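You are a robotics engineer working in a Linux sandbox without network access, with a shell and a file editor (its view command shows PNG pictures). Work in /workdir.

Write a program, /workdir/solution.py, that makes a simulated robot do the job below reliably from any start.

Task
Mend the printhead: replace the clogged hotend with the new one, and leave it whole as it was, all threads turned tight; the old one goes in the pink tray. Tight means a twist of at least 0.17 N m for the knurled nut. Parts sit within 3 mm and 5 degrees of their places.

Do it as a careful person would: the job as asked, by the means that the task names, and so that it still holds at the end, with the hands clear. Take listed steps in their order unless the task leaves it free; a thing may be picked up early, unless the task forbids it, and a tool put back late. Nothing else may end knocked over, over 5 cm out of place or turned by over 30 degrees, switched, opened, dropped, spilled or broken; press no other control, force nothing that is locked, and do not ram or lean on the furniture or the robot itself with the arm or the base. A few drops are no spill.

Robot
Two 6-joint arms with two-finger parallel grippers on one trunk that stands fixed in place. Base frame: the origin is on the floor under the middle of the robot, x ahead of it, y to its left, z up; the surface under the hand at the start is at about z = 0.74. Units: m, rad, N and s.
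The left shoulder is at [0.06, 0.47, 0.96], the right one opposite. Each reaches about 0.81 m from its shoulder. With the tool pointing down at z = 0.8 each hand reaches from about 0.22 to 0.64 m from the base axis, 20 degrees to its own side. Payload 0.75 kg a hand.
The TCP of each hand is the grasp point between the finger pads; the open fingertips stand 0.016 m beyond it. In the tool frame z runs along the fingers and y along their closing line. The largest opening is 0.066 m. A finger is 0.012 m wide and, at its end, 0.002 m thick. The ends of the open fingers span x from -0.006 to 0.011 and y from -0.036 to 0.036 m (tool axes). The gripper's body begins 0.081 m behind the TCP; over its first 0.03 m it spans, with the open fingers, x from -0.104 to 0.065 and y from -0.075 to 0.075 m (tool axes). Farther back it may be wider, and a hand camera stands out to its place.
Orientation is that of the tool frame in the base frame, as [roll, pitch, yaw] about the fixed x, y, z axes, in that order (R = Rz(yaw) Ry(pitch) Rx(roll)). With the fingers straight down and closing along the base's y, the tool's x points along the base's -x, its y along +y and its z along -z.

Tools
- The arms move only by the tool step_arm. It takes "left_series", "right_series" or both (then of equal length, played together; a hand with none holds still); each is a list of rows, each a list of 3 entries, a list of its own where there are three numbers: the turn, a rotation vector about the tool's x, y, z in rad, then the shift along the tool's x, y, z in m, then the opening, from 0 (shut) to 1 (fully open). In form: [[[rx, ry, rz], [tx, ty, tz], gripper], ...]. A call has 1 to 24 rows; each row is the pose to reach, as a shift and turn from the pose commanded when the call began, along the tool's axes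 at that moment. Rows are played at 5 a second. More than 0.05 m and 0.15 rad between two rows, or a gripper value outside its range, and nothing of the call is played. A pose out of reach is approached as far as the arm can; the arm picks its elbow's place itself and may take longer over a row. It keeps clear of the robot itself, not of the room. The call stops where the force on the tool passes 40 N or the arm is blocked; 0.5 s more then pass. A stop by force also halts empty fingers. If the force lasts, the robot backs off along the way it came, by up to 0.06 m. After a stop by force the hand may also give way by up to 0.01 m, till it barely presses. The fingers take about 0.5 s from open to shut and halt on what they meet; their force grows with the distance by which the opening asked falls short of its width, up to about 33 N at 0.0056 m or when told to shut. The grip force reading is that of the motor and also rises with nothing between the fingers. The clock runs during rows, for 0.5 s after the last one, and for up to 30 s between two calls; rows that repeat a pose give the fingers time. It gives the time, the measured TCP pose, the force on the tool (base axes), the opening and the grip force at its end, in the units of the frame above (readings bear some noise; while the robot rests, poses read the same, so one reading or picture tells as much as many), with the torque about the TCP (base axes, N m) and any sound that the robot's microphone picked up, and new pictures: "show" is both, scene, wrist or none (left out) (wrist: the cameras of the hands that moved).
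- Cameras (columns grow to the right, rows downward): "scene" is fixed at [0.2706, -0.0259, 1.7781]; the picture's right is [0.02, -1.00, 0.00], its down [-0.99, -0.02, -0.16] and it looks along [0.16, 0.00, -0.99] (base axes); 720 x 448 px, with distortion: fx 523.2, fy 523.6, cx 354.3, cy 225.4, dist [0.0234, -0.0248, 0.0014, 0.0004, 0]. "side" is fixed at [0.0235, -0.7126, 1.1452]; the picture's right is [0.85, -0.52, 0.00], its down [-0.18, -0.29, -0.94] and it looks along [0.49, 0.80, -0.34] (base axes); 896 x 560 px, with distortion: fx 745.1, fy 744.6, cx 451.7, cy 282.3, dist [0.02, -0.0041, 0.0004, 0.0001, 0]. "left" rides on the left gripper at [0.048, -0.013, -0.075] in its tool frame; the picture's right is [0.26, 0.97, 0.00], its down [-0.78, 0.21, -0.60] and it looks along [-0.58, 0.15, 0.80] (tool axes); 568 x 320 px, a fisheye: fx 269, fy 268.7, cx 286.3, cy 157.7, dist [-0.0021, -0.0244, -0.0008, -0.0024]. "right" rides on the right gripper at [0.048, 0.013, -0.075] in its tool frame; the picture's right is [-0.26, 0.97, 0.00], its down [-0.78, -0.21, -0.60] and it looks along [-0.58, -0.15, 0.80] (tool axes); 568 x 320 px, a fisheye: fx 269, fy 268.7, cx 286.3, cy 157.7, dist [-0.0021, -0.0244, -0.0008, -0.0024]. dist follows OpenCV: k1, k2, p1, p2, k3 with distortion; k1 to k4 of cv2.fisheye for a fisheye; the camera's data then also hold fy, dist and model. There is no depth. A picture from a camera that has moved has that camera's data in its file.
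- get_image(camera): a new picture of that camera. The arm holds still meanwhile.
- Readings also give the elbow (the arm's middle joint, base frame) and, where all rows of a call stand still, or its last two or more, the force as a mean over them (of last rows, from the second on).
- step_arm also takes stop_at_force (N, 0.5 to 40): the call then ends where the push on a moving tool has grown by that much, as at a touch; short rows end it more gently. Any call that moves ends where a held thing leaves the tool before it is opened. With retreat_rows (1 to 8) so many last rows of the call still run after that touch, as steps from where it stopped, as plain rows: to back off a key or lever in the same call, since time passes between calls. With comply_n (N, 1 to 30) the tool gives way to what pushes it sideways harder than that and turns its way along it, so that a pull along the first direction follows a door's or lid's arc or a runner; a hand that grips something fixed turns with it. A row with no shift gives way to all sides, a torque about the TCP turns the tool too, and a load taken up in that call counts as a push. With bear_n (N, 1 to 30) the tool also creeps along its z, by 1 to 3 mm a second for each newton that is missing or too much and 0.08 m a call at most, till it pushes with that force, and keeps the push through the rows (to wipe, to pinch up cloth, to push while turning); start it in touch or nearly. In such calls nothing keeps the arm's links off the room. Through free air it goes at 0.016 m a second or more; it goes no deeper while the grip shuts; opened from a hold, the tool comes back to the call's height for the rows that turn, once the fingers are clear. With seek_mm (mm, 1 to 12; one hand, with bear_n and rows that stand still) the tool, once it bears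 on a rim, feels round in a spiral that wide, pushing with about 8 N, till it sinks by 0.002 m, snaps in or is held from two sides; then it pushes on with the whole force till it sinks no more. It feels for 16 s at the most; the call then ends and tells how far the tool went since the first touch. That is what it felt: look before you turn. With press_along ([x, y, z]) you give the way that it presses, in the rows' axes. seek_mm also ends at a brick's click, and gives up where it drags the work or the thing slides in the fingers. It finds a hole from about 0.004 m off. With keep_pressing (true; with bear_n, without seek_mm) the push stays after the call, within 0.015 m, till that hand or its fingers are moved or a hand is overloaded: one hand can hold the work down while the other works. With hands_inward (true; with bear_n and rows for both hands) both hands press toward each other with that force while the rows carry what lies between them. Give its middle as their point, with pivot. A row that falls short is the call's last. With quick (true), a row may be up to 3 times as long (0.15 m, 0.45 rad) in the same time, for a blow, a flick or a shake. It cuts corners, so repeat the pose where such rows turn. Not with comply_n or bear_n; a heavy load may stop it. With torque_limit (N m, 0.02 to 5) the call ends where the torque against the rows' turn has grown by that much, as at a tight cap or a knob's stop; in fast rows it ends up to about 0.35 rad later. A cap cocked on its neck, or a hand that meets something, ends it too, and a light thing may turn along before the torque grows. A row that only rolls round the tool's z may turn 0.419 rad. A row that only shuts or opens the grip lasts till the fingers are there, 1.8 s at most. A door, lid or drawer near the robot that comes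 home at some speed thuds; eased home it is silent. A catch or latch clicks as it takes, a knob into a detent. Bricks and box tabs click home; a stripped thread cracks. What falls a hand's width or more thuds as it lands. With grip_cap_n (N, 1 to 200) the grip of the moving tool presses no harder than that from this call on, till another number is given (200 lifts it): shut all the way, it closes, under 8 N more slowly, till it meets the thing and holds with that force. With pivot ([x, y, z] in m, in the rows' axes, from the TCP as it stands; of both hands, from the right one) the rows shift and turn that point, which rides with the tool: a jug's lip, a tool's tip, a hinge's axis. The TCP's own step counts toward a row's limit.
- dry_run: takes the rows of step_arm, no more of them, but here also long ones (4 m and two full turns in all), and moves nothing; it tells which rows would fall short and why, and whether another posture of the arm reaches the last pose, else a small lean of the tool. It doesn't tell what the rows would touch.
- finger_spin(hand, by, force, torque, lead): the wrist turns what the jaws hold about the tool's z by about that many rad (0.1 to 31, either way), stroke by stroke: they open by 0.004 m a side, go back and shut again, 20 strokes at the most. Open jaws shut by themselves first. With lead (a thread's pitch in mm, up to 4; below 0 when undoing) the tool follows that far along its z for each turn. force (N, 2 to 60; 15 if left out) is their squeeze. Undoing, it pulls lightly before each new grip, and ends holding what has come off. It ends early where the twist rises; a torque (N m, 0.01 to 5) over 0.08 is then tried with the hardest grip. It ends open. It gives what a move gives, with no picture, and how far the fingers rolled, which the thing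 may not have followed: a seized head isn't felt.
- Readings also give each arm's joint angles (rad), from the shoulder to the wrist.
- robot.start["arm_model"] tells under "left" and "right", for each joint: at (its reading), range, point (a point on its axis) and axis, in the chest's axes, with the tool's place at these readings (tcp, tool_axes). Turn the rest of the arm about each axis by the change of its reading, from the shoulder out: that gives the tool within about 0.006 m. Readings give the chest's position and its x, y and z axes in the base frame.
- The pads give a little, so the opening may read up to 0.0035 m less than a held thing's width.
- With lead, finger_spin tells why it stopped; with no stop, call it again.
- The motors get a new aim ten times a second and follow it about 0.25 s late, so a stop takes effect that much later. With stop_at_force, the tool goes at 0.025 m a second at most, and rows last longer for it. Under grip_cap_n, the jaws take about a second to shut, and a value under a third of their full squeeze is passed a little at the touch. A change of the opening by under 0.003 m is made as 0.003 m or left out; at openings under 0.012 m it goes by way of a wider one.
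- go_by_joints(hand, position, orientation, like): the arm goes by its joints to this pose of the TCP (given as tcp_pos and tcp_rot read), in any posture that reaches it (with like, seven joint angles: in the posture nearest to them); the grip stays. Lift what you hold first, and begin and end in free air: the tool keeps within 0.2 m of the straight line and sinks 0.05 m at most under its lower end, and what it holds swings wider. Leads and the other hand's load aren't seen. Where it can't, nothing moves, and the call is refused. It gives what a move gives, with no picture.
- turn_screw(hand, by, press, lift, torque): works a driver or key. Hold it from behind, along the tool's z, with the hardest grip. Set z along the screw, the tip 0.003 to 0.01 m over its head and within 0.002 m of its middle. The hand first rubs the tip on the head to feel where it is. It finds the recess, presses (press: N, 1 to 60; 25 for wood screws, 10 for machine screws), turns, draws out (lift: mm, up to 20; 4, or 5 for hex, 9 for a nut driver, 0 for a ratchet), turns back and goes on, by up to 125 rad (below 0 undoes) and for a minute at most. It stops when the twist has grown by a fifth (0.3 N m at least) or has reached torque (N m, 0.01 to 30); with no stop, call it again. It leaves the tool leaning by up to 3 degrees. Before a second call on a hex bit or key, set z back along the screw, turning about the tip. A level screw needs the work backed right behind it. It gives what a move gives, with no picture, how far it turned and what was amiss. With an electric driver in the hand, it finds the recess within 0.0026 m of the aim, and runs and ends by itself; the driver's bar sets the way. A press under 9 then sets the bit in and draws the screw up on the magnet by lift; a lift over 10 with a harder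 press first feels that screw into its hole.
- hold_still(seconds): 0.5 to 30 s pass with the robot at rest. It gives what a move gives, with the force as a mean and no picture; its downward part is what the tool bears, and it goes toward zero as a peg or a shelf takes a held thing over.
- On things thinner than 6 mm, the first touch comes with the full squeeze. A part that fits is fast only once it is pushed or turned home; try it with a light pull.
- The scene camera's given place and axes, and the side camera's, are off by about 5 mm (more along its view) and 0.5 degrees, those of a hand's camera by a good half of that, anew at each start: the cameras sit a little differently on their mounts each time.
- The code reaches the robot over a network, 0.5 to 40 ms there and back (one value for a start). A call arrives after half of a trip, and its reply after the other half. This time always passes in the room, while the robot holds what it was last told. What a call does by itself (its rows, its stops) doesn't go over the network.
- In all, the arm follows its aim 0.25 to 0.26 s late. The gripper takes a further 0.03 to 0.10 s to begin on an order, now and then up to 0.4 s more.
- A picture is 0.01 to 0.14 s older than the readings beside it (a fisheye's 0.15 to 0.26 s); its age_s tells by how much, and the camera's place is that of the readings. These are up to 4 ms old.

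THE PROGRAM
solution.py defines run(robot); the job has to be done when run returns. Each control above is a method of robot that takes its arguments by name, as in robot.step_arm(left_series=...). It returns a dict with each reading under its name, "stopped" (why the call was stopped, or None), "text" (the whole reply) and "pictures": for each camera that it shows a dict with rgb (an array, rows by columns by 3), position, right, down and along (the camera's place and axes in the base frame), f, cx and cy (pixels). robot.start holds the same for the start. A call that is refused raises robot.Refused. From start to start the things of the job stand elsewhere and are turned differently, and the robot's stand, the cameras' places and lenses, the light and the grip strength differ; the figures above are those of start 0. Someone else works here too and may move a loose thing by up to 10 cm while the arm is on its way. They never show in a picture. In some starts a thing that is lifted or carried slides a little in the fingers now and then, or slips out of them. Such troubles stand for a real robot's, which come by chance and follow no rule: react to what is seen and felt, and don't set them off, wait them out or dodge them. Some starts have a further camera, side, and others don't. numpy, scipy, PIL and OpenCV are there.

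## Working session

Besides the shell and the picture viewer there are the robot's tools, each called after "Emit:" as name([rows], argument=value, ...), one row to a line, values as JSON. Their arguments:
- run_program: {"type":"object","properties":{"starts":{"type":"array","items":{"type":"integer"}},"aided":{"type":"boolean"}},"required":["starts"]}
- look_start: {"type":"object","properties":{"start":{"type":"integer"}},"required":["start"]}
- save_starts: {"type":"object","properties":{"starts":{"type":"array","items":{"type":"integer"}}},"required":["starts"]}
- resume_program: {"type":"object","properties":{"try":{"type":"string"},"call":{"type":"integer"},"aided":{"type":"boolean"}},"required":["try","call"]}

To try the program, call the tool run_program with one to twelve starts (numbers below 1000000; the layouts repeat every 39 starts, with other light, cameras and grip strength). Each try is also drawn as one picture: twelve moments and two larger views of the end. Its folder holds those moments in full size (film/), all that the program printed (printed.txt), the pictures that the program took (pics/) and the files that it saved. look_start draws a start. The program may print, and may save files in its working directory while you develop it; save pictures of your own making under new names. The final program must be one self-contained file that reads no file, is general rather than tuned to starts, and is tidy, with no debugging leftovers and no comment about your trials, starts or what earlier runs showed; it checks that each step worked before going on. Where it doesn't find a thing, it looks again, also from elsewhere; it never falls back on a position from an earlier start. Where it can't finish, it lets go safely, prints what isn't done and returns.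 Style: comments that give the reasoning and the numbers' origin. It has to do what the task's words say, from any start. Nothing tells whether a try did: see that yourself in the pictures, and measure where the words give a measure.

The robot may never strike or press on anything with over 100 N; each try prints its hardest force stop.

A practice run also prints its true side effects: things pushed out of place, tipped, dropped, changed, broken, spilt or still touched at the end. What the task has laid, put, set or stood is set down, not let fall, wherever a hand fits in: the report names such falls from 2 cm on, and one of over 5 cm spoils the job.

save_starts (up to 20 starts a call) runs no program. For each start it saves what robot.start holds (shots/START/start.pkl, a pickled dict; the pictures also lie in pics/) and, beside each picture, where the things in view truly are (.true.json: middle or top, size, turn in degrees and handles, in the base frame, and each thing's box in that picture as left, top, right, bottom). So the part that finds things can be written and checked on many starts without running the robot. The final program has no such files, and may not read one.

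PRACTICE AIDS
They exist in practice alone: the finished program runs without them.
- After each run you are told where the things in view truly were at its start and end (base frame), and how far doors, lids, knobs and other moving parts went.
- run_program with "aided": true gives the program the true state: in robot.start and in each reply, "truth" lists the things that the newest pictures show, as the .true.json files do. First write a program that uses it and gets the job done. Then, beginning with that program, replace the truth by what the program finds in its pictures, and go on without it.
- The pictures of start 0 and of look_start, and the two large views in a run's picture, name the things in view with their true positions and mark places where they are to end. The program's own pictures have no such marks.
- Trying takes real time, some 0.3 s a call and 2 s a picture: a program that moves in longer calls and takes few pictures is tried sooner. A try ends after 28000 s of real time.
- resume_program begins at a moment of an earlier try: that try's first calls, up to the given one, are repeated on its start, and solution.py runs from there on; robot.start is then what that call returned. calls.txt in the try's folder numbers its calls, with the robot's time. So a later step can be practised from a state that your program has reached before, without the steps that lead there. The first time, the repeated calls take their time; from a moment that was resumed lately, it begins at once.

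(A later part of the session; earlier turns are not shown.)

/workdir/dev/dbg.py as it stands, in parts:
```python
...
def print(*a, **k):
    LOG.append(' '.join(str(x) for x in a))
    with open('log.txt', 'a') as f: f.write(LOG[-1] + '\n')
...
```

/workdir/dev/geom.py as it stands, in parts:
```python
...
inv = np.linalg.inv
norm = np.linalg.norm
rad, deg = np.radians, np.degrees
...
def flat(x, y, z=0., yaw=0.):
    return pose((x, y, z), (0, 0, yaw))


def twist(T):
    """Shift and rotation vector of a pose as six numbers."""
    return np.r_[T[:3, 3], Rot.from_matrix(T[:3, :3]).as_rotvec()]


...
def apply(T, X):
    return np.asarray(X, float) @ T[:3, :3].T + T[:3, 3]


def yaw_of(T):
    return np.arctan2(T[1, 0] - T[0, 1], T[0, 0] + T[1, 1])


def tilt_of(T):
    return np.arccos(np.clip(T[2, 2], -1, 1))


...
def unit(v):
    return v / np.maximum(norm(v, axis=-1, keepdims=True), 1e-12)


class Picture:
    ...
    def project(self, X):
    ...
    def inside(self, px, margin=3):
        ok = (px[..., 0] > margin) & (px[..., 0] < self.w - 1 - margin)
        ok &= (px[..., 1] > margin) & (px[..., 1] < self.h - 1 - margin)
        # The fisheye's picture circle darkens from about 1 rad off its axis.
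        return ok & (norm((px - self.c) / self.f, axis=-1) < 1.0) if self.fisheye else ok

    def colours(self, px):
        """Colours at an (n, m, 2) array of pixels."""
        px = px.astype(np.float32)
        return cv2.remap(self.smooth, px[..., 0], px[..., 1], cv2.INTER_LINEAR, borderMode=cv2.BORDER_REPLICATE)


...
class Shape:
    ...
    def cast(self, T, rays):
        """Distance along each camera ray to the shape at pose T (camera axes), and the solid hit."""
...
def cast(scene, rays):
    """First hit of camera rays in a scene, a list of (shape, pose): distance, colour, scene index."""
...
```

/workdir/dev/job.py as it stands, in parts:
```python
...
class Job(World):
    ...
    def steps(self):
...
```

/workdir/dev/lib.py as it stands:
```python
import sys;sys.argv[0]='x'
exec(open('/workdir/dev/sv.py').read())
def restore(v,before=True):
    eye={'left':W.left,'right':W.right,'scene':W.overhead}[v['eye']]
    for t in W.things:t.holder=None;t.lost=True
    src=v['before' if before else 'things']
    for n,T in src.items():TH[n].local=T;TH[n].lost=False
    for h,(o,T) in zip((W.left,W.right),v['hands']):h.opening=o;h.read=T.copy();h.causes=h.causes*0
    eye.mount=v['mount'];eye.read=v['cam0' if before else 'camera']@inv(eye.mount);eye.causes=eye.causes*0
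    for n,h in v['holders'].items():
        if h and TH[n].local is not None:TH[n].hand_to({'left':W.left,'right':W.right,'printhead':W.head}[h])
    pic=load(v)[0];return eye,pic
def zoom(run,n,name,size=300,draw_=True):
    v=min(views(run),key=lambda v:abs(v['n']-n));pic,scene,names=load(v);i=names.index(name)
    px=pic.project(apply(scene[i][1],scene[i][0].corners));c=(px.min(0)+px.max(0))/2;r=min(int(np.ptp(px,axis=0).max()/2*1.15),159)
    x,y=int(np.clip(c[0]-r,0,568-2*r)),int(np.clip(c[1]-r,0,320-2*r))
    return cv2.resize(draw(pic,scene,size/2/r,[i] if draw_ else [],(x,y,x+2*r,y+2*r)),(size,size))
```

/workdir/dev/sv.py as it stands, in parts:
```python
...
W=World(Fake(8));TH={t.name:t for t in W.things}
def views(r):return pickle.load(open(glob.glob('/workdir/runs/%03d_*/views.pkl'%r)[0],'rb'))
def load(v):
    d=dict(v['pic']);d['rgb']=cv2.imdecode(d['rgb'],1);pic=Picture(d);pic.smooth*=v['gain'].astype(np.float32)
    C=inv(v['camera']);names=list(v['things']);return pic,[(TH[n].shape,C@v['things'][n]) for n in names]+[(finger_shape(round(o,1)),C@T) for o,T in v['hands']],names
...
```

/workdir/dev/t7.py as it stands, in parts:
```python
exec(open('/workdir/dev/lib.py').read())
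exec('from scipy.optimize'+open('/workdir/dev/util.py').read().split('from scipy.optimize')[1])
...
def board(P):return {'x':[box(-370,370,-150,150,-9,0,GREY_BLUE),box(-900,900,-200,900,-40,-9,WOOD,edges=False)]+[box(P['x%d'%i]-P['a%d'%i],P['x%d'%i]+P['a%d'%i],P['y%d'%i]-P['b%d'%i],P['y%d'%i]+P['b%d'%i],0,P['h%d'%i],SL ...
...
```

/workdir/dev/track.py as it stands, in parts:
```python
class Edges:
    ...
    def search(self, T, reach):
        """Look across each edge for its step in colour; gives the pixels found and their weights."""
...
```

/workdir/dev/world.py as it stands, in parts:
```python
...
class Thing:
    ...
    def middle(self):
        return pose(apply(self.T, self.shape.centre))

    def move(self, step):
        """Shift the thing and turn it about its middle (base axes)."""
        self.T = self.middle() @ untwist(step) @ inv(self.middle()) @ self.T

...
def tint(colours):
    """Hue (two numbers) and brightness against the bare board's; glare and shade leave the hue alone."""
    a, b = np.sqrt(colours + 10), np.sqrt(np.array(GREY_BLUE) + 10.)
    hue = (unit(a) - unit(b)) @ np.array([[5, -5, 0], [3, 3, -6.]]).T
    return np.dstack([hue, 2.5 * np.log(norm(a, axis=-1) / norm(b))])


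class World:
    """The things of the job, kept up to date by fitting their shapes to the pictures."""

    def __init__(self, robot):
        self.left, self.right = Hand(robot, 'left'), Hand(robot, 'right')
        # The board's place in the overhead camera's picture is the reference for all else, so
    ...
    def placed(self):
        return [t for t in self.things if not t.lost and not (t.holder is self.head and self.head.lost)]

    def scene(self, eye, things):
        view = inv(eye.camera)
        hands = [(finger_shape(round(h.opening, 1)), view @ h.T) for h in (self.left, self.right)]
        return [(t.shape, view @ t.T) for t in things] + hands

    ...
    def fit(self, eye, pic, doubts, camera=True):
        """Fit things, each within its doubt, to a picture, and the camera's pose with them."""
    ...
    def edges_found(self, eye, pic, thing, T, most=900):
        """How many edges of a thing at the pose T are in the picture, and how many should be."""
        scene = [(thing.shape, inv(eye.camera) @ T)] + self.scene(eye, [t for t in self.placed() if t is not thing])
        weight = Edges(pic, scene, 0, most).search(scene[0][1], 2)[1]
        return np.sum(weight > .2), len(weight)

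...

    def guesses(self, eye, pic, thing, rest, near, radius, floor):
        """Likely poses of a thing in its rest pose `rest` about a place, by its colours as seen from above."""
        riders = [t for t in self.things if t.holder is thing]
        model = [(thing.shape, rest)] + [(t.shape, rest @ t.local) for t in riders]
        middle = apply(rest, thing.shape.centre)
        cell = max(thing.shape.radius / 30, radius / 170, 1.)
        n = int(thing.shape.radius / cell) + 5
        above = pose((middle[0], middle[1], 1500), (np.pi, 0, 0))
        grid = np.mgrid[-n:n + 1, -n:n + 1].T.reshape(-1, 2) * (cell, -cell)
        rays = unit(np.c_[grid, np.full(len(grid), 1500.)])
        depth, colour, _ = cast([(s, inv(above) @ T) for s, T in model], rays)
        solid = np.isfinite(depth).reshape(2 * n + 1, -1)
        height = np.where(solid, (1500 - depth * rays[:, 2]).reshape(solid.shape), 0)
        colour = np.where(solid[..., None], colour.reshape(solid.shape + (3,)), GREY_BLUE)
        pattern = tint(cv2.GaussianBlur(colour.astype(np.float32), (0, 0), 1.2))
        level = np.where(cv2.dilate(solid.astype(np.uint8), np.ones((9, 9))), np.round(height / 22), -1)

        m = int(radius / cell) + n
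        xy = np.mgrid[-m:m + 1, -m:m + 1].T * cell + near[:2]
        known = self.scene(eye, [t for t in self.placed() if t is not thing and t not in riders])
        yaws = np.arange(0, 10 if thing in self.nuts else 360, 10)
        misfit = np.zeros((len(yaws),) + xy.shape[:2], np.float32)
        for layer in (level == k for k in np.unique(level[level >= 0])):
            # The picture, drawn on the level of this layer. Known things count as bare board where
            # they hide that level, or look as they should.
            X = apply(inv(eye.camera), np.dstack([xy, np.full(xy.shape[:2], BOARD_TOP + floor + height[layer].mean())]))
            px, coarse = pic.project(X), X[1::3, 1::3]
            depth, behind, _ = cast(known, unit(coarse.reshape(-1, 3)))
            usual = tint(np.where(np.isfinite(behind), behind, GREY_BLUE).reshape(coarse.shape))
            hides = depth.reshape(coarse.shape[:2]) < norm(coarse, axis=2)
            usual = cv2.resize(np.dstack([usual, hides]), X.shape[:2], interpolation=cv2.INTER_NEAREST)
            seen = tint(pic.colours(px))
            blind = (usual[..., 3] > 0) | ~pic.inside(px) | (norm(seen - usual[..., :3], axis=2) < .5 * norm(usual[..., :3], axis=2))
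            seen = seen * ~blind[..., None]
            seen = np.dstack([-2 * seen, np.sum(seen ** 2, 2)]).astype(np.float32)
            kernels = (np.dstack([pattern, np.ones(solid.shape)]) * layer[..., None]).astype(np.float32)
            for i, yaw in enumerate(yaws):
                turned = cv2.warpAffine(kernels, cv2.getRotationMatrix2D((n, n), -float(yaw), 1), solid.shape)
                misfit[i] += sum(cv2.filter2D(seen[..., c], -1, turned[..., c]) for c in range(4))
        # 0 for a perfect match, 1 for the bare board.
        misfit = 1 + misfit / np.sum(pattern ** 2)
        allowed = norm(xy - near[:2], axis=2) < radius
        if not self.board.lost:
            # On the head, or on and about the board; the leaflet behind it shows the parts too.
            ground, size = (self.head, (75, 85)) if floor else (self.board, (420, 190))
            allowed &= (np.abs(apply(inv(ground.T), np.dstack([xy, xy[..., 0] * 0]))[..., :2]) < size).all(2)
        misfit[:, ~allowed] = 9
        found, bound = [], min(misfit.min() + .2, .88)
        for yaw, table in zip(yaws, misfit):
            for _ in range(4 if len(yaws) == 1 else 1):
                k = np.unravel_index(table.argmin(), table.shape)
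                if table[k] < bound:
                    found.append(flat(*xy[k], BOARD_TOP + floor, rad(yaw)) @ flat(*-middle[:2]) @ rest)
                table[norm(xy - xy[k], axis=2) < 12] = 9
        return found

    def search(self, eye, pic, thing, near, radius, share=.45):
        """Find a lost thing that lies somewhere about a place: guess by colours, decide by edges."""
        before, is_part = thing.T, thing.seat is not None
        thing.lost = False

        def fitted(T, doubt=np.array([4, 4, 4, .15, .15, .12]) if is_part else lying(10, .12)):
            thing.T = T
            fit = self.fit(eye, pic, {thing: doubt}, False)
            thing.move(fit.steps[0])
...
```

```bash
cd /workdir; cut -c1-230 runs/026_start8/log.txt | head -150
```

```text
  0 mount left 0.89 [-1.3 -1.3 -1. ]
  0 mount right 0.88 [-2.8 -1.2  0.8]
== 0 call 0 t 0 cpu 0: find the printhead
  3 found printhead 0.87 [413.4 149.7   0.    0.    0.  -89.3]
    4 s head 0.90/932 [-2.5  1.4  0.   0.   0.  -0.1] brd 0.96/1178 [-3.5 -0.2  0.  -0.  -0.  -0.1] | cam 0.7 0.1 w 0.93 m 372
  4 found tray 0.97 [268.8 -77.5   0.   -0.    0.   -0.1]
  4 found new hotend 0.62 [-106.3  -67.5    0.    -0.    -0.    -9.5]
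   truth new hotend [-107.6  -87.1    8. ] -12/0; fan duct [  0.2 -43.   52. ] 0/0; head cover [-0.1  0.  53. ] 0/0; clogged hotend [ -0.4 -18.   36. ] 0/0; print head kit board [-0.1  0.  -1. ] 0/0; scrap tray [270.6 -79.7  10. ]
== 1 call 4 t 6 cpu 9: find the new hotend
    6 l tray 0.77/47 [-2.3 -0.7 -0.  -0.   0.   0.4] cov 0.96/903 duct 0.91/566 old 0.59/10 brd 0.90/407 head 0.82/635 | cam 11.0 3.4 w 0.89 m 762
    9 l cov 0.91/460 duct 0.87/376 old 0.25/18 brd 0.92/377 head 0.81/281 [ 0.1 -2.9  0.  -0.   0.   0. ] | cam 3.0 0.4 w 0.85 m 706
    11 s head 0.88/910 brd 0.96/1171 | cam 2.4 0.1 w 0.91 m 366
  11 slot new hotend 1
  11 found new hotend 0.60 [-105.   -67.6    0.     0.     0.    -9.5]
    13 l cov 0.91/439 duct 0.85/362 old 0.29/21 brd 0.90/373 head 0.83/284 | cam 0.3 0.2 w 0.84 m 704
    15 l brd 0.92/284 head 1.00/62 | cam 0.7 0.2 w 0.88 m 245
    17 l brd 0.89/196 head 0.96/102 | cam 1.3 0.2 w 0.86 m 273
    20 l cov 0.95/244 duct 0.82/47 old 0.58/29 brd 0.93/363 head 0.83/201 | cam 0.3 0.1 w 0.87 m 599
    22 l cov 0.99/365 duct 0.67/12 brd 0.90/223 head 0.81/135 | cam 1.4 0.2 w 0.90 m 496
    26 l tray 0.58/28 cov 0.94/598 duct 0.89/483 old 0.67/45 brd 0.73/260 head 0.82/409 | cam 1.2 0.2 w 0.84 m 723
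  26 found new hotend 0.81 [ 2.5  0.4 30.3  0.5 -0.1  0.3]
  26 seat new hotend [ 1.3 -1.1  2.3  0.5 -0.1  0.3]
   truth 
== 2 call 26 t 77 cpu 69: take the cover off
    29 r new 0.33/7 cov 0.95/601 duct 0.91/429 old 0.13/2 brd 0.88/391 head 0.85/428 [-0.8  1.8  0.   0.  -0.   0.2] | cam 14.4 6.8 w 0.88 m 722
  29 stance (-45, 52, -45) 0.52
    32 r new 0.27/29 cov 0.91/247 bar 0.18/5 old 0.20/5 duct 0.87/374 brd 0.96/179 head 0.83/199 | cam 2.8 1.4 w 0.79 m 702
    34 r new 0.22/40 [-1.7 -0.2 -0.   0.   0.  -0.1] cov 0.69/172 bar 0.35/9 duct 0.74/219 brd 0.77/64 head 0.74/203 | cam 0.9 0.3 w 0.63 m 477
    41 l duct 0.87/333 cov 0.99/829 brd 0.78/143 head 0.70/431 [-1.2 -1.5  0.  -0.   0.  -0.3] | cam 2.5 0.7 w 0.85 m 623
    43 l duct 0.72/156 cov 0.97/830 brd 0.51/28 head 0.75/416 | cam 0.5 0.1 w 0.84 m 471
  45 pull 4 [ 5.5 -1.8 -8.8] -0.00 [-2.1 -6.5 31. ]
  46 pull 7 [ -6.4   3.6 -15.7] 0.10 [-2.1 -6.5 31. ]
   [47] heard: pop
  47 pull 10 [ -1.4   3.4 -10.1] 3.85 [-2.1 -6.5 31. ]
    49 l duct 0.74/105 cov 0.95/834 [ 0.3  0.5  0.5  2.  -0.7 -0.2] brd 0.62/45 head 0.82/292 | cam 0.4 0.3 w 0.87 m 460
    55 l duct 0.83/72 cov 0.93/821 brd 0.72/82 head 0.92/347 | cam 2.8 0.3 w 0.90 m 489
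  55 place cover 5.93 [-180.    80.     0.     0.    -0.    -0.5]
    59 l cov 0.87/766 brd 0.88/138 head 0.95/118 [-0.3 -1.5  0.   0.  -0.   0.1] | cam 2.4 0.5 w 0.87 m 408
    63 l cov 0.99/927 brd 0.90/174 head 0.92/140 | cam 1.4 0.3 w 0.95 m 482
   truth clamp bar [-0.1  0.  49. ] 0/0; knurled nut [-34.1  -0.4  61. ] 0/0; knurled nut [33.9 -0.6 61. ] 0/0; head cover [-178.8   78.1   24. ] 0/0
== 3 call 63 t 153 cpu 73: take the fan duct off
    66 l new 0.27/49 [-4.4  0.1  0.   0.   0.  -0.1] nR 0.87/67 bar 0.64/43 duct 0.94/518 brd 0.99/279 head 0.82/627 | cam 2.6 0.5 w 0.81 m 649
    68 l new 0.38/46 [-1.6  0.4  0.   0.   0.  -0. ] nR 0.52/59 bar 0.55/23 duct 0.94/523 brd 0.92/207 head 0.71/489 | cam 0.3 0.2 w 0.76 m 574
  69 settle 1 [-2.   0.5 -1.  -0.1  0.6  0.1] [-1.  -0.1 -0.5 -0.3  0.3  0.1]
    72 l new 0.50/75 nR 0.74/60 bar 0.51/30 old 0.55/29 duct 0.86/448 brd 0.99/237 head 0.69/330 | cam 0.6 0.1 w 0.76 m 621
  72 place fan duct 3.66 [  10. -120.    0.    0.    0.    0.]
    76 l new 0.18/41 [-2.7 -0.  -0.   0.  -0.  -0.1] bar 0.83/10 old 0.25/19 duct 0.76/396 brd 0.94/131 head 0.72/117 | cam 0.6 0.2 w 0.62 m 380
    80 l new 0.27/71 [-1.9 -0.5  0.   0.   0.   0.3] duct 0.83/472 brd 0.93/183 head 0.62/119 | cam 0.5 0.4 w 0.68 m 431
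   truth fan duct [   7.8 -119.2    8. ] -1/0
== 4 call 80 t 170 cpu 75: take the left nut off
    84 l tray 0.54/160 new 0.26/56 [-2.4  1.2  0.  -0.   0.   0.3] duct 0.89/446 nR 0.64/170 bar 0.54/72 nL 0.83/197 brd 0.75/196 head 0.78/915 | cam 2.0 0.7 w 0.71 m 893
    86 l tray 0.51/137 new 0.25/31 [-0.4  1.7  0.   0.   0.  -0.2] cov 0.21/6 duct 0.90/287 nR 0.60/159 bar 0.72/124 old 0.46/11 nL 0.72/183 brd 0.73/122 head 0.75/747 | cam 1.1 0.4 w 0.68 m 819
  87 settle 1 [-1.5 -0.3 -0.9  0.2 -0.2  0.5] [-0.3 -0.6  0.2  0.3 -0.4  0.1]
  90 settle 2 [ 1.3 -0.9  0.7  0.2 -0.8  0. ] [-0.6 -0.1  0.6  0.4 -0.3  0. ]
  93 loosen 4 -0.04 0.35 [-5.4  4.7  8.6]
    99 l tray 0.61/60 [-1.9  0.  -0.  -0.  -0.  -0.1] new 0.23/43 [ 2.   3.1  0.   0.  -0.   0.6] cov 1.00/12 duct 0.75/249 nR 0.74/198 bar 0.65/71 old 0.79/15 nL 0.62/156 brd 0.99/92 head 0.63/528 | cam 1.5 0.5 w 0.64 m 726
  99 nut [-33.9   0.6  54.5] head [ 2.6 -0.3 -0.  -0.  -0.   0.2]
  99 seat left nut [ 0.1  0.6  1.5  0.  -0.   0. ]
    130 l tray 0.62/66 [-2.4 -0.   0.  -0.   0.  -0.1] new 0.53/47 [ 1.7  0.6  0.  -0.   0.   0.5] cov 1.00/26 duct 0.81/263 nR 0.75/199 bar 0.50/57 old 0.41/19 nL 0.67/170 brd 0.99/92 head 0.67/609 | cam 0.7 0.3 w 0.69 m 781
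  130 nut [-33.8   0.5  58.8] head [ 2.5 -0.4 -0.  -0.  -0.   0.2]
  130 seat left nut [ 0.2  0.5  5.8  0.  -0.   0. ]
    135 l new 0.27/83 cov 0.52/69 duct 0.82/358 nR 0.80/98 bar 0.51/52 nL 0.67/172 brd 0.97/207 head 0.73/470 | cam 0.8 0.7 w 0.68 m 784
  135 lifted [ 0.3  0.5  9.9  0.6  0.7 -0.3]
    137 l new 0.21/63 cov 0.60/87 duct 0.81/363 nR 0.87/97 bar 0.53/61 nL 0.58/146 brd 0.98/210 head 0.76/488 | cam 0.4 0.1 w 0.67 m 776
  137 place left nut 3.67 [-120.     0.     0.     0.     0.     0.3]
    141 l cov 0.81/269 [ 3.4  4.4 -0.  -0.  -0.  -0.1] duct 0.68/229 bar 1.00/23 nL 0.75/190 brd 0.90/128 head 0.85/292 | cam 1.0 0.1 w 0.78 m 747
    145 l cov 0.86/242 [-0.6 -1.6  0.   0.   0.  -0. ] duct 0.71/277 bar 0.94/32 old 0.34/17 nL 0.67/166 brd 0.94/150 head 0.82/389 | cam 0.4 0.4 w 0.77 m 766
   truth knurled nut [-120.1   -0.9    7. ] 46/0
== 5 call 145 t 271 cpu 79: take the right nut off
    148 l new 0.18/58 [ 2.4 -0.2  0.   0.  -0.  -0.2] cov 0.25/25 duct 0.89/452 nL 0.97/260 bar 0.76/133 old 0.74/73 nR 0.79/187 brd 0.85/281 head 0.72/804 | cam 1.6 0.4 w 0.72 m 1006
    150 l new 0.26/67 [ 2.4 -0.5  0.   0.   0.  -0.3] cov 0.62/58 [ 3.6  0.4  0.  -0.   0.  -0.7] duct 0.83/298 nL 0.96/246 [-1.8 -0.4  0.  -0.   0.   0. ] bar 0.90/207 old 0.95/19 nR 0.74/188 brd 0.81/185 head 0.66/618 | cam 1.8 
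  154 loosen 4 0.07 0.61 [ 1.  -1.5 10.6]
    160 l tray 0.55/88 [-3.  -1.4 -0.   0.   0.   0.2] new 0.23/45 cov 0.17/7 duct 0.63/354 nL 0.75/79 bar 0.69/35 nR 0.60/153 brd 0.92/59 head 0.70/574 | cam 1.5 0.2 w 0.61 m 555
  160 nut [33.9  0.5 54.3] head [ 2.4 -1.1 -0.  -0.  -0.   0. ]
  160 seat right nut [-0.1  0.5  1.3  0.  -0.   0. ]
  164 settle 4 [-1.3  0.8  2.  -0.3 -0.   0. ] [ 0.5 -0.9 -0.2 -0.6 -0.5 -0.1]
  173 settle 3 [-0.4 -1.9 -0.8 -0.9 -0.7  0. ] [ 0.3 -0.6 -0.  -0.5 -0.9 -0. ]
  183 settle 4 [-0.5 -1.4 -1.2 -0.9 -0.9 -0. ] [-0.  -0.4  1.9 -0.3 -0.7  0.5]
    202 l tray 0.54/89 [-2.8 -1.9 -0.   0.   0.   0.1] new 0.27/65 cov 0.19/11 [ 0.1  2.8  0.   0.   0.  -0.1] duct 0.71/399 nL 0.81/144 bar 0.47/49 old 0.25/2 nR 0.65/167 brd 0.96/70 head 0.70/638 | cam 0.5 0.2 w 0.63 m 667
  202 nut [34.   0.6 58.7] head [ 2.3 -0.7 -0.  -0.  -0.   0. ]
  202 seat right nut [ 0.   0.6  5.7  0.  -0.   0. ]
  206 settle 4 [-1.6  0.3 -0.4 -0.9 -0.6 -0. ] [-0.8  0.5  1.2 -0.7 -0.7 -0.1]
    211 l new 0.07/8 duct 0.73/66 bar 0.51/46 old 0.52/15 nR 0.54/138 brd 0.86/202 head 0.56/512 | cam 0.4 0.1 w 0.57 m 440
    211 l new 0.08/10 duct 0.74/67 bar 0.52/47 nR 0.51/130 [ 0.2  0.1 -2.1  2.7 -1.8 -1.9] brd 0.85/197 head 0.55/511 | cam 0.7 0.2 w 0.55 m 420
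    211 l new 0.09/11 [ 1.7  0.1  0.   0.   0.  -0. ] duct 0.74/67 bar 0.52/47 nR 0.53/134 [ 0.3  0.1 -1.9  2.8 -2.1 -2.1] brd 0.85/198 head 0.55/510 | cam 0.7 1.8 w 0.56 m 426
  211 lifted [-0.3  1.2  9.8 -0.5  1.3 -0.1]
    213 l new 0.07/7 duct 0.77/86 bar 0.54/56 nR 0.55/140 brd 0.91/212 head 0.64/680 | cam 0.3 0.1 w 0.63 m 484
  213 place right nut 4.07 [-120.   -60.     0.     0.     0.     0.1]
    217 l cov 0.48/24 duct 0.88/161 nL 0.72/128 nR 0.73/186 brd 0.90/140 head 0.99/70 | cam 1.7 0.3 w 0.78 m 575
   [218] stops so far: 1, the hardest at 40 N | stopped in row 4 (left hand): the force on the tool passed its limit at 40 N (the readings are from after the stop); the commanded pose is now the measured one
  218 !! the left arm was stopped: stopped in row 4 (left hand): the force on the tool passed its limit at 40 N (the readings are from after the stop); the commanded pose is now the measured one
   [219] stops so far: 1, the hardest at 40 N
    220 l cov 0.68/46 duct 0.92/209 nL 0.84/139 nR 0.74/188 brd 0.82/148 head 1.00/65 | cam 0.1 0.2 w 0.81 m 657
  220 place right nut 4.06 [-120.   -60.     0.     0.     0.    -0.7]
   [221] stops so far: 1, the hardest at 40 N
   [222] stops so far: 1, the hardest at 40 N
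    223 l cov 0.37/15 duct 0.84/141 [-0.9 -1.3  0.   0.  -0.   0. ] nL 0.77/133 nR 0.71/182 brd 0.89/140 head 0.96/64 | cam 0.1 0.1 w 0.77 m 543
   [224] stops so far: 2, the hardest at 40 N | stopped in row 4 (left hand): the force on the tool passed its limit at 40 N (the readings are from after the stop); the commanded pose is now the measured one
  224 !! the left arm was stopped: stopped in row 4 (left hand): the force on the tool passed its limit at 40 N (the readings are from after the stop); the commanded pose is now the measured one
   [225] stops so far: 2, the hardest at 40 N
    226 l cov 0.75/58 duct 0.92/209 nL 0.86/133 nR 0.73/185 brd 0.83/149 head 1.00/62 | cam 0.1 0.1 w 0.82 m 661
  226 place right nut 4.05 [-120.   -60.     0.     0.     0.    -0.8]
   [227] stops so far: 2, the hardest at 40 N
   [228] stops so far: 2, the hardest at 40 N
    229 l cov 0.50/26 duct 0.88/158 nL 0.77/141 nR 0.65/165 brd 0.91/144 head 0.97/72 | cam 0.4 0.0 w 0.76 m 568
   [230] stops so far: 3, the hardest at 40 N | stopped in row 4 (left hand): the force on the tool passed its limit at 40 N (the readings are from after the stop); the commanded pose is now the measured one
  230 !! the left arm was stopped: stopped in row 4 (left hand): the force on the tool passed its limit at 40 N (the readings are from after the stop); the commanded pose is now the measured one
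   [231] stops so far: 3, the hardest at 40 N
    232 l cov 0.75/61 duct 0.89/202 nL 0.91/146 nR 0.72/184 brd 0.83/151 head 1.00/65 | cam 0.3 0.1 w 0.82 m 680
  232 place right nut 4.05 [-120.   -60.     0.     0.     0.    -1.3]
   [233] stops so far: 3, the hardest at 40 N
   [234] stops so far: 3, the hardest at 40 N
    235 l cov 0.45/21 duct 0.86/132 nL 0.69/116 nR 0.73/186 brd 0.92/145 head 0.98/61 | cam 0.2 0.1 w 0.77 m 532
   [236] stops so far: 4, the hardest at 40 N | stopped in row 3 (left hand): the force on the tool passed its limit at 40 N (the readings are from after the stop); the commanded pose is now the measured one
  236 !! the left arm was stopped: stopped in row 3 (left hand): the force on the tool passed its limit at 40 N (the readings are from after the stop); the commanded pose is now the measured one
   [237] stops so far: 4, the hardest at 40 N
    238 l cov 0.66/57 [ 0.5  1.8  0.   0.  -0.   0.5] duct 0.87/167 nL 0.83/118 nR 0.76/194 brd 0.80/148 head 1.00/54 | cam 0.3 0.1 w 0.79 m 602
  238 place right nut 4.05 [-120.   -60.     0.     0.     0.    -2.1]
   [239] stops so far: 4, the hardest at 40 N
   [240] stops so far: 4, the hardest at 40 N
    241 l cov 0.50/26 duct 0.88/148 nL 0.72/129 nR 0.67/170 brd 0.91/144 head 0.99/71 | cam 0.3 0.1 w 0.76 m 549
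   [242] stops so far: 5, the hardest at 42 N | stopped in row 4 (left hand): the force on the tool passed its limit at 42 N (the readings are from after the stop); the commanded pose is now the measured one
  242 !! the left arm was stopped: stopped in row 4 (left hand): the force on the tool passed its limit at 42 N (the readings are from after the stop); the commanded pose is now the measured one
Traceback (most recent call last):
  File "solution.py", line 1901, in run
    (job.attempt(step) if hasattr(job, 'attempt') else step()); compare(job)
     ~~~~~~~~~~~^^^^^^
  File "solution.py", line 1793, in attempt
    raise trouble
  File "solution.py", line 1787, in attempt
    self.free_hands()
    ~~~~~~~~~~~~~~~^^
  File "solution.py", line 1778, in free_hands
    self.park(hand)
    ~~~~~~~~~^^^^^^
  File "solution.py", line 1393, in park
    self.put(hand, self.best_place(hand, places))
    ~~~~~~~~^^^^^^^^^^^^^^^^^^^^^^^^^^^^^^^^^^^^^
  File "solution.py", line 1340, in put
    hand.go(raised(T, -2) @ inv(thing.local), step=8, free=False)
    ~~~~~~~^^^^^^^^^^^^^^^^^^^^^^^^^^^^^^^^^^^^^^^^^^^^^^^^^^^^^^
  File "solution.py", line 793, in go
    self.check(self.follow(self.line(self.read, goal, step, self.roll_to(goal)[0]), opening, free))
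    ~~~~~~~~~~^^^^^^^^^^^^^^^^^^^^^^^^^^^^^^^^^^^^^^^^^^^^^^^^^^^^^^^^^^^^^^^^^^^^^^^^^^^^^^^^^^^^^
  File "solution.py", line 788, in check
    raise Trouble('the %s arm was stopped: %s' % (self.side, self.reply['stopped'] or 'out of reach'))
<run_path>.Trouble: the left arm was stopped: stopped in row 4 (left hand): the force on the tool passed its limit at 42 N (the readings are from after the stop); the commanded pose is now the measured one

   [243] stops so far: 5, the hardest at 42 N
    244 l cov 0.71/51 duct 0.90/172 nL 0.81/128 nR 0.78/199 brd 0.85/154 head 1.00/55 | cam 0.2 0.1 w 0.82 m 637
```

```bash
cd /workdir; python3 dev/sv.py 26 "[9,13,15,26]" 0.9 2
```

```text
(no output)
```

View /workdir/v/a.png

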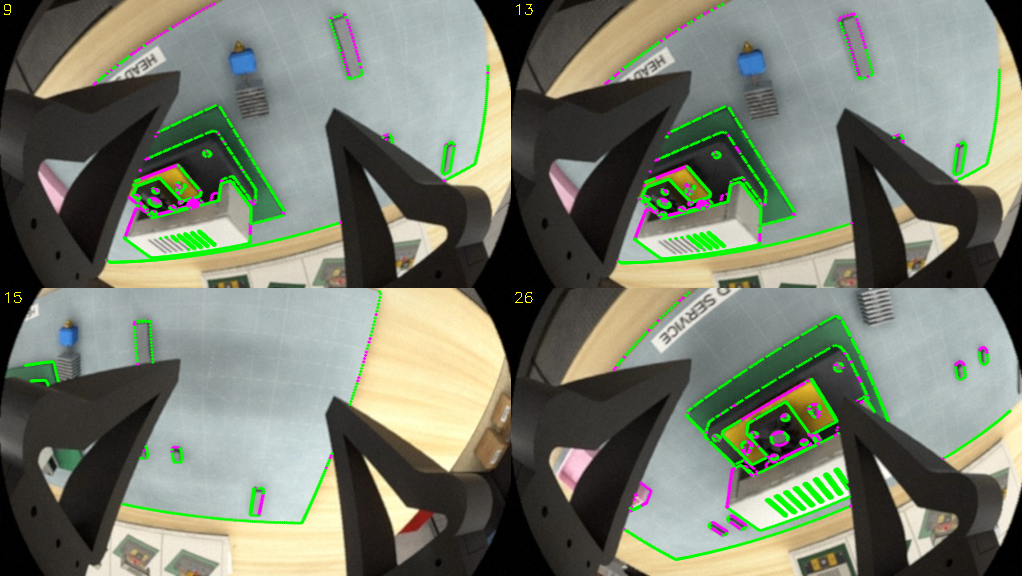

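```bash
cd /workdir; cat > /tmp/d1.py <<'E'
exec(open('/workdir/dev/lib.py').read())
note=print
V=views(26);v=[v for v in V if v['n']==9][0]
eye,pic=restore(v,False)
th=W.new;T0=[v for v in V if v['n']==6][0]['things']['new hotend'];th.local=T0;th.lost=False
H=inv(W.board.T);k=np.array([1,1,1,57.3,57.3,57.3])
print(twist(H@T0)*k)
near=th.middle()[:3,3]
for rest in th.rests:
  for fl in (0,8,28):
    g=W.guesses(eye,pic,th,rest,near,150,fl);print(fl,len(g))
    for T in g[:40]:
        f,e=W.edges_found(eye,pic,th,T,250);th.T=T;fit=W.fit(eye,pic,{th:np.array([4,4,4,.15,.15,.12])},False);th.move(fit.steps[0])
        print('  ',twist(H@T)*k,f,e,'->',twist(H@th.T)*k,fit.share,fit.count)
E
python3 /tmp/d1.py 2>&1 | cut -c1-200 | head -60
```

```text
Traceback (most recent call last):
  File "/tmp/d1.py", line 5, in <module>
    th=W.new;T0=[v for v in V if v['n']==6][0]['things']['new hotend'];th.local=T0;th.lost=False
                ~~~~~~~~~~~~~~~~~~~~~~~~~~~~~~~~~~~~~~~~^^^^^^^^^^^^^^
KeyError: 'new hotend'
```

```bash
cd /workdir; sed -i "s/\[0\]\['things'\]\['new hotend'\]/[0]['before']['new hotend']/" /tmp/d1.py; python3 /tmp/d1.py 2>&1 | cut -c1-200 | head -60
```

```text
[-106.28  -67.48    0.      0.      0.     -9.51]
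0 27
   [-143.22 -101.78    0.      0.      0.     89.4 ] 64 370 -> [-143.98  -95.04    1.27    0.26   -9.     78.73] [0.27] [150]
   [-143.   -107.17    0.      0.      0.     99.4 ] 68 365 -> [-144.43  -99.14    0.11    4.41  -10.62   87.33] [0.23] [120]
   [-141.12 -112.47    0.      0.      0.    109.4 ] 69 351 -> [-143.33 -106.56   -2.47   -0.23    2.57   99.55] [0.17] [104]
   [-138.72 -117.6     0.      0.      0.    119.4 ] 66 297 -> [-140.31 -118.61    0.77    4.26    0.68  119.35] [0.16] [83]
   [-135.84 -122.45    0.      0.      0.    129.4 ] 68 292 -> [-132.91 -123.78    1.18   -0.31    8.49  136.7 ] [0.16] [78]
   [-132.53 -125.83    0.      0.      0.    139.4 ] 73 316 -> [-120.63 -132.53   -1.66   -5.02   -8.43  162.51] [0.33] [152]
   [-127.75 -129.94    0.      0.      0.    149.4 ] 96 321 -> [-119.   -132.61   -2.52   -6.33  -11.78  164.99] [0.38] [195]
   [-122.68 -132.45    0.      0.      0.    159.41] 110 308 -> [-117.64 -132.97   -2.4    -7.24  -11.84  167.26] [0.35] [170]
   [-117.4  -133.31    0.      0.     -0.    169.41] 100 311 -> [-117.35 -132.99   -2.54   -6.73  -11.99  167.93] [0.38] [201]
   [-112.02 -133.64    0.      0.     -0.    179.41] 97 357 -> [-116.66 -132.99   -2.85   -7.1   -13.07  169.  ] [0.38] [194]
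   [-105.51 -133.44    0.     -0.      0.   -170.62] 81 371 -> [-114.85 -133.13   -3.49   -7.47  -12.63  172.01] [0.37] [192]
   [-100.21 -131.56    0.     -0.      0.   -160.62] 69 376 -> [ -97.96 -133.08    0.38   -1.44    4.26 -155.8 ] [0.13] [91]
   [ -95.08 -129.16    0.     -0.      0.   -150.62] 71 398 -> [ -95.   -131.96    0.78    1.06    5.68 -150.92] [0.15] [100]
   [ -91.36 -126.27    0.     -0.      0.   -140.62] 54 386 -> [ -86.06 -124.91    2.25   -1.37   -1.08 -131.27] [0.12] [75]
   [ -86.85 -122.97    0.     -0.      0.   -130.62] 53 354 -> [ -82.5  -117.88    2.34    1.47    0.51 -118.98] [0.18] [104]
   [ -83.87 -118.18    0.     -0.      0.   -120.61] 62 341 -> [ -81.98 -116.13    1.93   -0.18    2.41 -115.51] [0.21] [113]
   [ -81.36 -113.11    0.     -0.      0.   -110.61] 74 343 -> [ -79.62 -107.88    4.35   11.99    4.92 -103.12] [0.24] [128]
   [ -79.37 -107.84    0.     -0.      0.   -100.61] 81 320 -> [ -79.51 -105.48   -2.61    3.09   10.16  -99.82] [0.26] [132]
   [ -79.04 -102.46    0.     -0.      0.    -90.61] 63 300 -> [ -78.18 -103.03   -1.3     1.53    3.49  -94.18] [0.22] [117]
   [-79.24 -95.95   0.    -0.     0.   -80.61] 69 288 -> [-77.82 -99.79  -1.25   3.6    1.68 -88.66] [0.17] [88]
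   [-126.54  -71.52    0.      0.      0.     19.4 ] 52 293 -> [-109.46  -67.22   -1.47    2.81   10.53   -4.7 ] [0.72] [402]
   [-127.15  -72.84    0.      0.      0.     29.4 ] 86 319 -> [-124.68  -73.35   -1.05   -5.05    2.2    24.4 ] [0.15] [82]
   [-132.01  -76.84    0.      0.      0.     39.4 ] 63 341 -> [-131.69  -77.87    0.41   -1.25   -0.76   40.14] [0.12] [67]
   [-135.39  -80.15    0.      0.      0.     49.4 ] 56 340 -> [-138.77  -86.1    -2.     -6.4    -3.65   59.65] [0.18] [101]
   [-139.5   -84.93    0.      0.      0.     59.4 ] 66 356 -> [-141.72  -90.54   -0.32   -0.84  -11.18   70.94] [0.25] [130]
   [-140.88  -90.02    0.      0.      0.     69.4 ] 71 389 -> [-142.61  -93.1    -0.35   -1.72  -11.91   75.33] [0.25] [129]
   [-142.89  -96.41    0.      0.      0.     79.4 ] 67 396 -> [-143.54  -93.28   -0.61    3.8   -13.11   78.55] [0.25] [126]
8 0
28 0
0 16
   [-144.47 -113.15   10.9   -68.84   69.57   68.84] 29 362 -> [-145.78 -108.91   12.76  -75.91   72.64   54.74] [0.12] [81]
   [-142.86 -118.43   10.9   -76.15   64.59   76.15] 41 355 -> [-145.19 -111.85   15.62  -76.05   74.64   68.36] [0.13] [90]
   [ -92.65 -127.44   10.9   110.78   29.06 -110.78] 16 373 -> [ -94.51 -133.8    16.82  111.25   25.   -118.77] [0.11] [79]
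   [ -88.59 -124.54   10.9   104.49   37.41 -104.49] 14 368 -> [ -89.58 -129.99   14.43  108.01   30.11 -111.11] [0.13] [89]
   [ -83.93 -120.26   10.9    97.94   45.04  -97.94] 25 356 -> [ -81.6  -119.21   11.14   94.35   44.13  -97.76] [0.09] [55]
   [ -82.09 -114.65   10.9    91.15   51.99  -91.15] 19 331 -> [ -80.17 -114.17   13.59   86.18   51.72  -94.7 ] [0.11] [74]
   [ -80.85 -110.1    10.9    84.17   58.28  -84.17] 29 300 -> [ -79.42 -105.66   18.92   74.28   54.61  -83.51] [0.19] [122]
   [ -80.2  -104.46   10.9    77.03   63.94  -77.03] 37 270 -> [ -79.46 -102.83   18.     70.87   56.87  -80.82] [0.19] [121]
   [-81.26 -98.95  10.9   69.73  69.   -69.73] 19 265 -> [-79.43 -99.73  14.81  66.    58.33 -79.71] [0.17] [109]
   [-136.36  -75.28   10.9   -15.22   89.07   15.22] 29 265 -> [-129.22  -71.59   10.45   -9.82   89.54   13.81] [0.2] [93]
   [-142.04  -80.06   10.9   -23.04   87.85   23.04] 26 268 -> [-138.42  -81.68   13.03  -34.03   89.86   19.62] [0.16] [79]
   [-139.35  -84.16   10.9   -30.83   86.12   30.83] 45 323 -> [-138.5   -81.05   12.38  -33.11   88.69   22.79] [0.18] [87]
   [-142.89  -89.58   10.9   -38.58   83.88   38.58] 35 331 -> [-144.21  -91.98   11.78  -54.02   82.25   34.42] [0.14] [83]
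   [-144.75  -96.31   10.9   -46.26   81.12   46.26] 29 350 -> [-145.53  -96.39   14.3   -58.6    80.38   40.09] [0.15] [100]
   [-146.   -101.99   10.9   -53.88   77.82   53.88] 45 373 -> [-147.08 -103.45   13.14  -66.58   78.66   53.24] [0.15] [100]
   [-145.52 -107.64   10.9   -61.41   73.98   61.41] 39 377 -> [-147.13 -104.49   14.24  -67.88   76.49   51.89] [0.13] [86]
8 0
28 0
```

```bash
cd /workdir; ls -la runs/*/views.pkl; python3 - <<'E'
import pickle,glob
for f in sorted(glob.glob('/workdir/runs/*/views.pkl')):
    V=pickle.load(open(f,'rb'));print(f,len(V),list(V[0].keys()) if V else '', list(V[0]['things']) if V else '')
E
```

```text
-rw-r--r-- 1 agent agent  273452 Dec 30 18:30 runs/018_start8/views.pkl
-rw-r--r-- 1 agent agent  380479 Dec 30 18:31 runs/019_start8/views.pkl
-rw-r--r-- 1 agent agent  390374 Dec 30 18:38 runs/020_start8/views.pkl
-rw-r--r-- 1 agent agent  973085 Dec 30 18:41 runs/021_start8/views.pkl
-rw-r--r-- 1 agent agent 1270025 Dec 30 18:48 runs/022_start8/views.pkl
-rw-r--r-- 1 agent agent  553755 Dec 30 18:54 runs/023_start8/views.pkl
-rw-r--r-- 1 agent agent 1744554 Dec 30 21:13 runs/024_start8/views.pkl
-rw-r--r-- 1 agent agent 1458231 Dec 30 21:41 runs/025_start8/views.pkl
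-rw-r--r-- 1 agent agent 2503108 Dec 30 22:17 runs/026_start8/views.pkl
/workdir/runs/018_start8/views.pkl 4 ['n', 'eye', 'pic', 'gain', 'camera', 'things', 'before', 'cam0', 'hands', 'truth', 'mount', 'cov'] ['board', 'printhead', 'cover', 'fan duct', 'left nut', 'right nut', 'clamp bar', 'clogged hotend']
/workdir/runs/019_start8/views.pkl 6 ['n', 'eye', 'pic', 'gain', 'camera', 'things', 'before', 'cam0', 'hands', 'truth', 'mount', 'cov'] ['board', 'printhead', 'cover', 'fan duct', 'left nut', 'right nut', 'clamp bar', 'clogged hotend']
/workdir/runs/020_start8/views.pkl 6 ['n', 'eye', 'pic', 'gain', 'camera', 'things', 'before', 'cam0', 'hands', 'truth', 'mount', 'cov'] ['board', 'printhead', 'cover', 'fan duct', 'left nut', 'right nut', 'clamp bar', 'clogged hotend']
/workdir/runs/021_start8/views.pkl 19 ['n', 'eye', 'pic', 'gain', 'camera', 'things', 'before', 'cam0', 'hands', 'truth', 'mount', 'cov', 'read', 'q', 'holders'] ['board', 'printhead', 'cover', 'fan duct', 'left nut', 'right nut', 'clamp bar', 'clogged hotend']
/workdir/runs/022_start8/views.pkl 30 ['n', 'eye', 'pic', 'gain', 'camera', 'things', 'before', 'cam0', 'hands', 'truth', 'mount', 'cov', 'read', 'q', 'holders'] ['board', 'tray', 'printhead', 'new hotend', 'cover', 'fan duct', 'left nut', 'right nut', 'clamp bar', 'clogged hotend']
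/workdir/runs/023_start8/views.pkl 13 ['n', 'eye', 'pic', 'gain', 'camera', 'things', 'before', 'cam0', 'hands', 'truth', 'mount', 'cov', 'read', 'q', 'holders'] ['board', 'tray', 'printhead', 'new hotend', 'cover', 'fan duct', 'left nut', 'right nut', 'clamp bar', 'clogged hotend']
/workdir/runs/024_start8/views.pkl 40 ['n', 'eye', 'pic', 'gain', 'camera', 'things', 'before', 'cam0', 'hands', 'truth', 'mount', 'cov', 'read', 'q', 'holders'] ['board', 'tray', 'printhead', 'new hotend', 'cover', 'fan duct', 'left nut', 'right nut', 'clamp bar', 'clogged hotend']
/workdir/runs/025_start8/views.pkl 34 ['n', 'eye', 'pic', 'gain', 'camera', 'things', 'before', 'cam0', 'hands', 'truth', 'mount', 'cov', 'read', 'q', 'holders'] ['board', 'tray', 'printhead', 'new hotend', 'cover', 'fan duct', 'left nut', 'right nut', 'clamp bar', 'clogged hotend']
/workdir/runs/026_start8/views.pkl 54 ['n', 'eye', 'pic', 'gain', 'camera', 'things', 'before', 'cam0', 'hands', 'truth', 'mount', 'cov', 'read', 'q', 'holders'] ['board', 'printhead', 'cover', 'fan duct', 'left nut', 'right nut', 'clamp bar', 'clogged hotend']
```

```bash
cd /workdir; cat > dev/t8.py <<'E'
# search() on recorded views: t8.py "[runs]" parity [names]
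import sys;args=sys.argv[1:]
exec(open('/workdir/dev/lib.py').read())
k=np.array([1,1,1,57.3,57.3,57.3]);np.set_printoptions(precision=0)
rng=np.random.default_rng(1);cases=[]
for r in eval(args[0]):
    last={}
    for v in views(r):
        if v['eye']=='scene':continue
        for n,T in v['things'].items():
            if n in ('board','printhead','tray') or v['holders'][n] or (r==26 and n=='new hotend') or (len(args)>2 and args[2] not in n):continue
            if n in last and v['n']-last[n]<25:continue
            eye,pic=restore(v,False);th=TH[n]
            C=apply(inv(eye.camera),apply(th.T,th.shape.corners))
            vis=pic.inside(pic.project(C)).mean()*np.mean(cast(W.scene(eye,[t for t in W.placed() if t is not th]),unit(C))[0]>norm(C,axis=1)-2)
            if vis>.8 and norm(C.mean(0))<260 and th.T[2,3]<765:cases.append((r,v,n,vis));last[n]=v['n']
bad=0
for r,v,n,vis in cases[int(args[1])::2]:
    eye,pic=restore(v,False);th=TH[n];T0=th.T;near=th.middle()[:3,3]+np.r_[rng.uniform(-40,40,2),0];t=time.time()
    ok=W.search(eye,pic,th,near,150);e=twist(inv(T0)@th.T)*k
    if n!='new hotend' and n!='clogged hotend':e[5]=(e[5]+90)%180-90
    if 'nut' in n:e[3:]=[deg(tilt_of(th.T)),0,0]
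    good=ok and norm(e[:3])<5 and norm(e[3:])<6;bad+=not good
    if not good:print(r,v['n'],n,'%.2f'%vis,ok,e,'%.1fs'%(time.time()-t))
print('bad',bad,'of',len(cases[int(args[1])::2]))
E
cat > dev/par <<'E'
#!/bin/sh
# run a test script on both halves: par script "first arg" [more]
s=$1; a=$2; shift; shift
(OMP_NUM_THREADS=1 OPENBLAS_NUM_THREADS=1 python3 /workdir/dev/$s "$a" 0 "$@" > /tmp/a.txt 2>&1 & OMP_NUM_THREADS=1 OPENBLAS_NUM_THREADS=1 python3 /workdir/dev/$s "$a" 1 "$@" > /tmp/b.txt 2>&1; wait); cat /tmp/a.txt /tmp/b.txt
E
chmod +x dev/par; time dev/par t8.py "[22,23,24,25,26]"
```

```text
22 133 new hotend 0.98 True [ 2. -3. -4. -8. -8.  1.] 6.9s
22 141 left nut 1.00 True [-0.  1.  4.  7.  0.  0.] 0.5s
23 253 clamp bar 0.93 True [ -0.  -2.  -1. -11.   2.   0.] 1.7s
24 279 clogged hotend 1.00 True [  1.   1.   5.  10.  -6. 177.] 6.5s
25 487 right nut 1.00 True [ 1.  2. -2.  7.  0.  0.] 0.4s
25 655 cover 0.90 False [ 0.  0.  0.  0. -0.  0.] 1.1s
bad 6 of 23
24 311 new hotend 0.86 True [ -2. -66.  -0.  17.  -4. 179.] 5.5s
26 63 cover 0.96 False [ 0.  0.  0. -0. -0.  0.] 0.6s
26 160 fan duct 1.00 True [-2. -3. -4.  3.  0. -0.] 6.8s
bad 3 of 22
real	1m4.582s
user	2m3.076s
sys	0m0.712s
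```

```bash
cd /workdir; python3 - <<'E'
import re
s=open('dev/world.py').read()
s=s.replace('''    return np.dstack([hue, 2.5 * np.log(norm(a, axis=-1) / norm(b))])
''','''    return np.dstack([hue, 2.5 * np.log(norm(a, axis=-1) / norm(b))])


def softened(tints):
    """Strong tints scaled down, so that a thing's pale parts count nearly as much as its bold ones."""
    return tints / np.sqrt(1 + np.sum(tints ** 2, 2, keepdims=True) / SOFT ** 2)
SOFT=.5
''')
s=s.replace('''        pattern = tint(cv2.GaussianBlur(colour.astype(np.float32), (0, 0), 1.2))''','''        pattern = softened(tint(cv2.GaussianBlur(colour.astype(np.float32), (0, 0), 1.5)))''')
s=s.replace('''            seen = tint(pic.colours(px))
            blind =''','''            seen = tint(cv2.GaussianBlur(pic.colours(px), (0, 0), 1.2))
            blind =''')
s=s.replace("seen = seen * ~blind[..., None]","seen = softened(seen) * ~blind[..., None]")
open('dev/world.py','w').write(s)
E
cat > /tmp/d2.py <<'E'
exec(open('/workdir/dev/lib.py').read())
src=open('/workdir/dev/world.py').read()
import textwrap
g=src[src.index('    def guesses'):src.index('    def search')].replace("        found, bound =","        global MIS,XY,SEEN,PAT;MIS,XY,SEEN,PAT=misfit,xy,seen,pattern\n        found, bound =")
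exec(textwrap.dedent(g));World.guesses=guesses
k=np.array([1,1,1,57.3,57.3,57.3]);np.set_printoptions(precision=2)
ims=[]
for r,n,name in [(26,9,'new hotend'),(24,311,'new hotend'),(24,279,'clogged hotend'),(26,63,'cover'),(25,655,'cover')]:
    V=views(r);v=[v for v in V if v['n']==n][0];eye,pic=restore(v,False);th=TH[name]
    if (r,n)==(26,9):th.local=W.board.T@flat(-106,-68,0,rad(-10));th.lost=False
    T0=th.T;g=W.guesses(eye,pic,th,th.rests[0],th.middle()[:3,3],100,0)
    print(r,n,name,len(g),'true yaw %.0f'%(deg(yaw_of(T0))%360),'best yaw',MIS.min((1,2)).argmin()*10,'min %.2f'%MIS.min(),'at true %.2f'%MIS[int(round(deg(yaw_of(T0))%360/10))%36].min())
    a=cv2.resize(np.clip(128+SEEN[...,:3]*-110,0,255).astype(np.uint8),(260,260));b=np.full((260,260,3),128,np.uint8);s=260/SEEN.shape[0]
    p=cv2.resize(np.clip(128+PAT*220,0,255).astype(np.uint8),None,fx=s,fy=s);b[:p.shape[0],:p.shape[1]]=p
    ims.append(np.vstack([a,b[:130],cv2.resize(pic.rgb[:,:,::-1],(260,146))]))
cv2.imwrite('/workdir/v/a.png',np.hstack(ims))
E
python3 /tmp/d2.py
```

```text
26 9 new hotend 18 true yaw 261 best yaw 350 min 0.85 at true 0.90
24 311 new hotend 17 true yaw 258 best yaw 190 min 0.91 at true 0.93
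24 279 clogged hotend 34 true yaw 150 best yaw 10 min 0.43 at true 0.58
26 63 cover 4 true yaw 270 best yaw 100 min 0.74 at true 0.75
25 655 cover 24 true yaw 272 best yaw 270 min 0.72 at true 0.72
```

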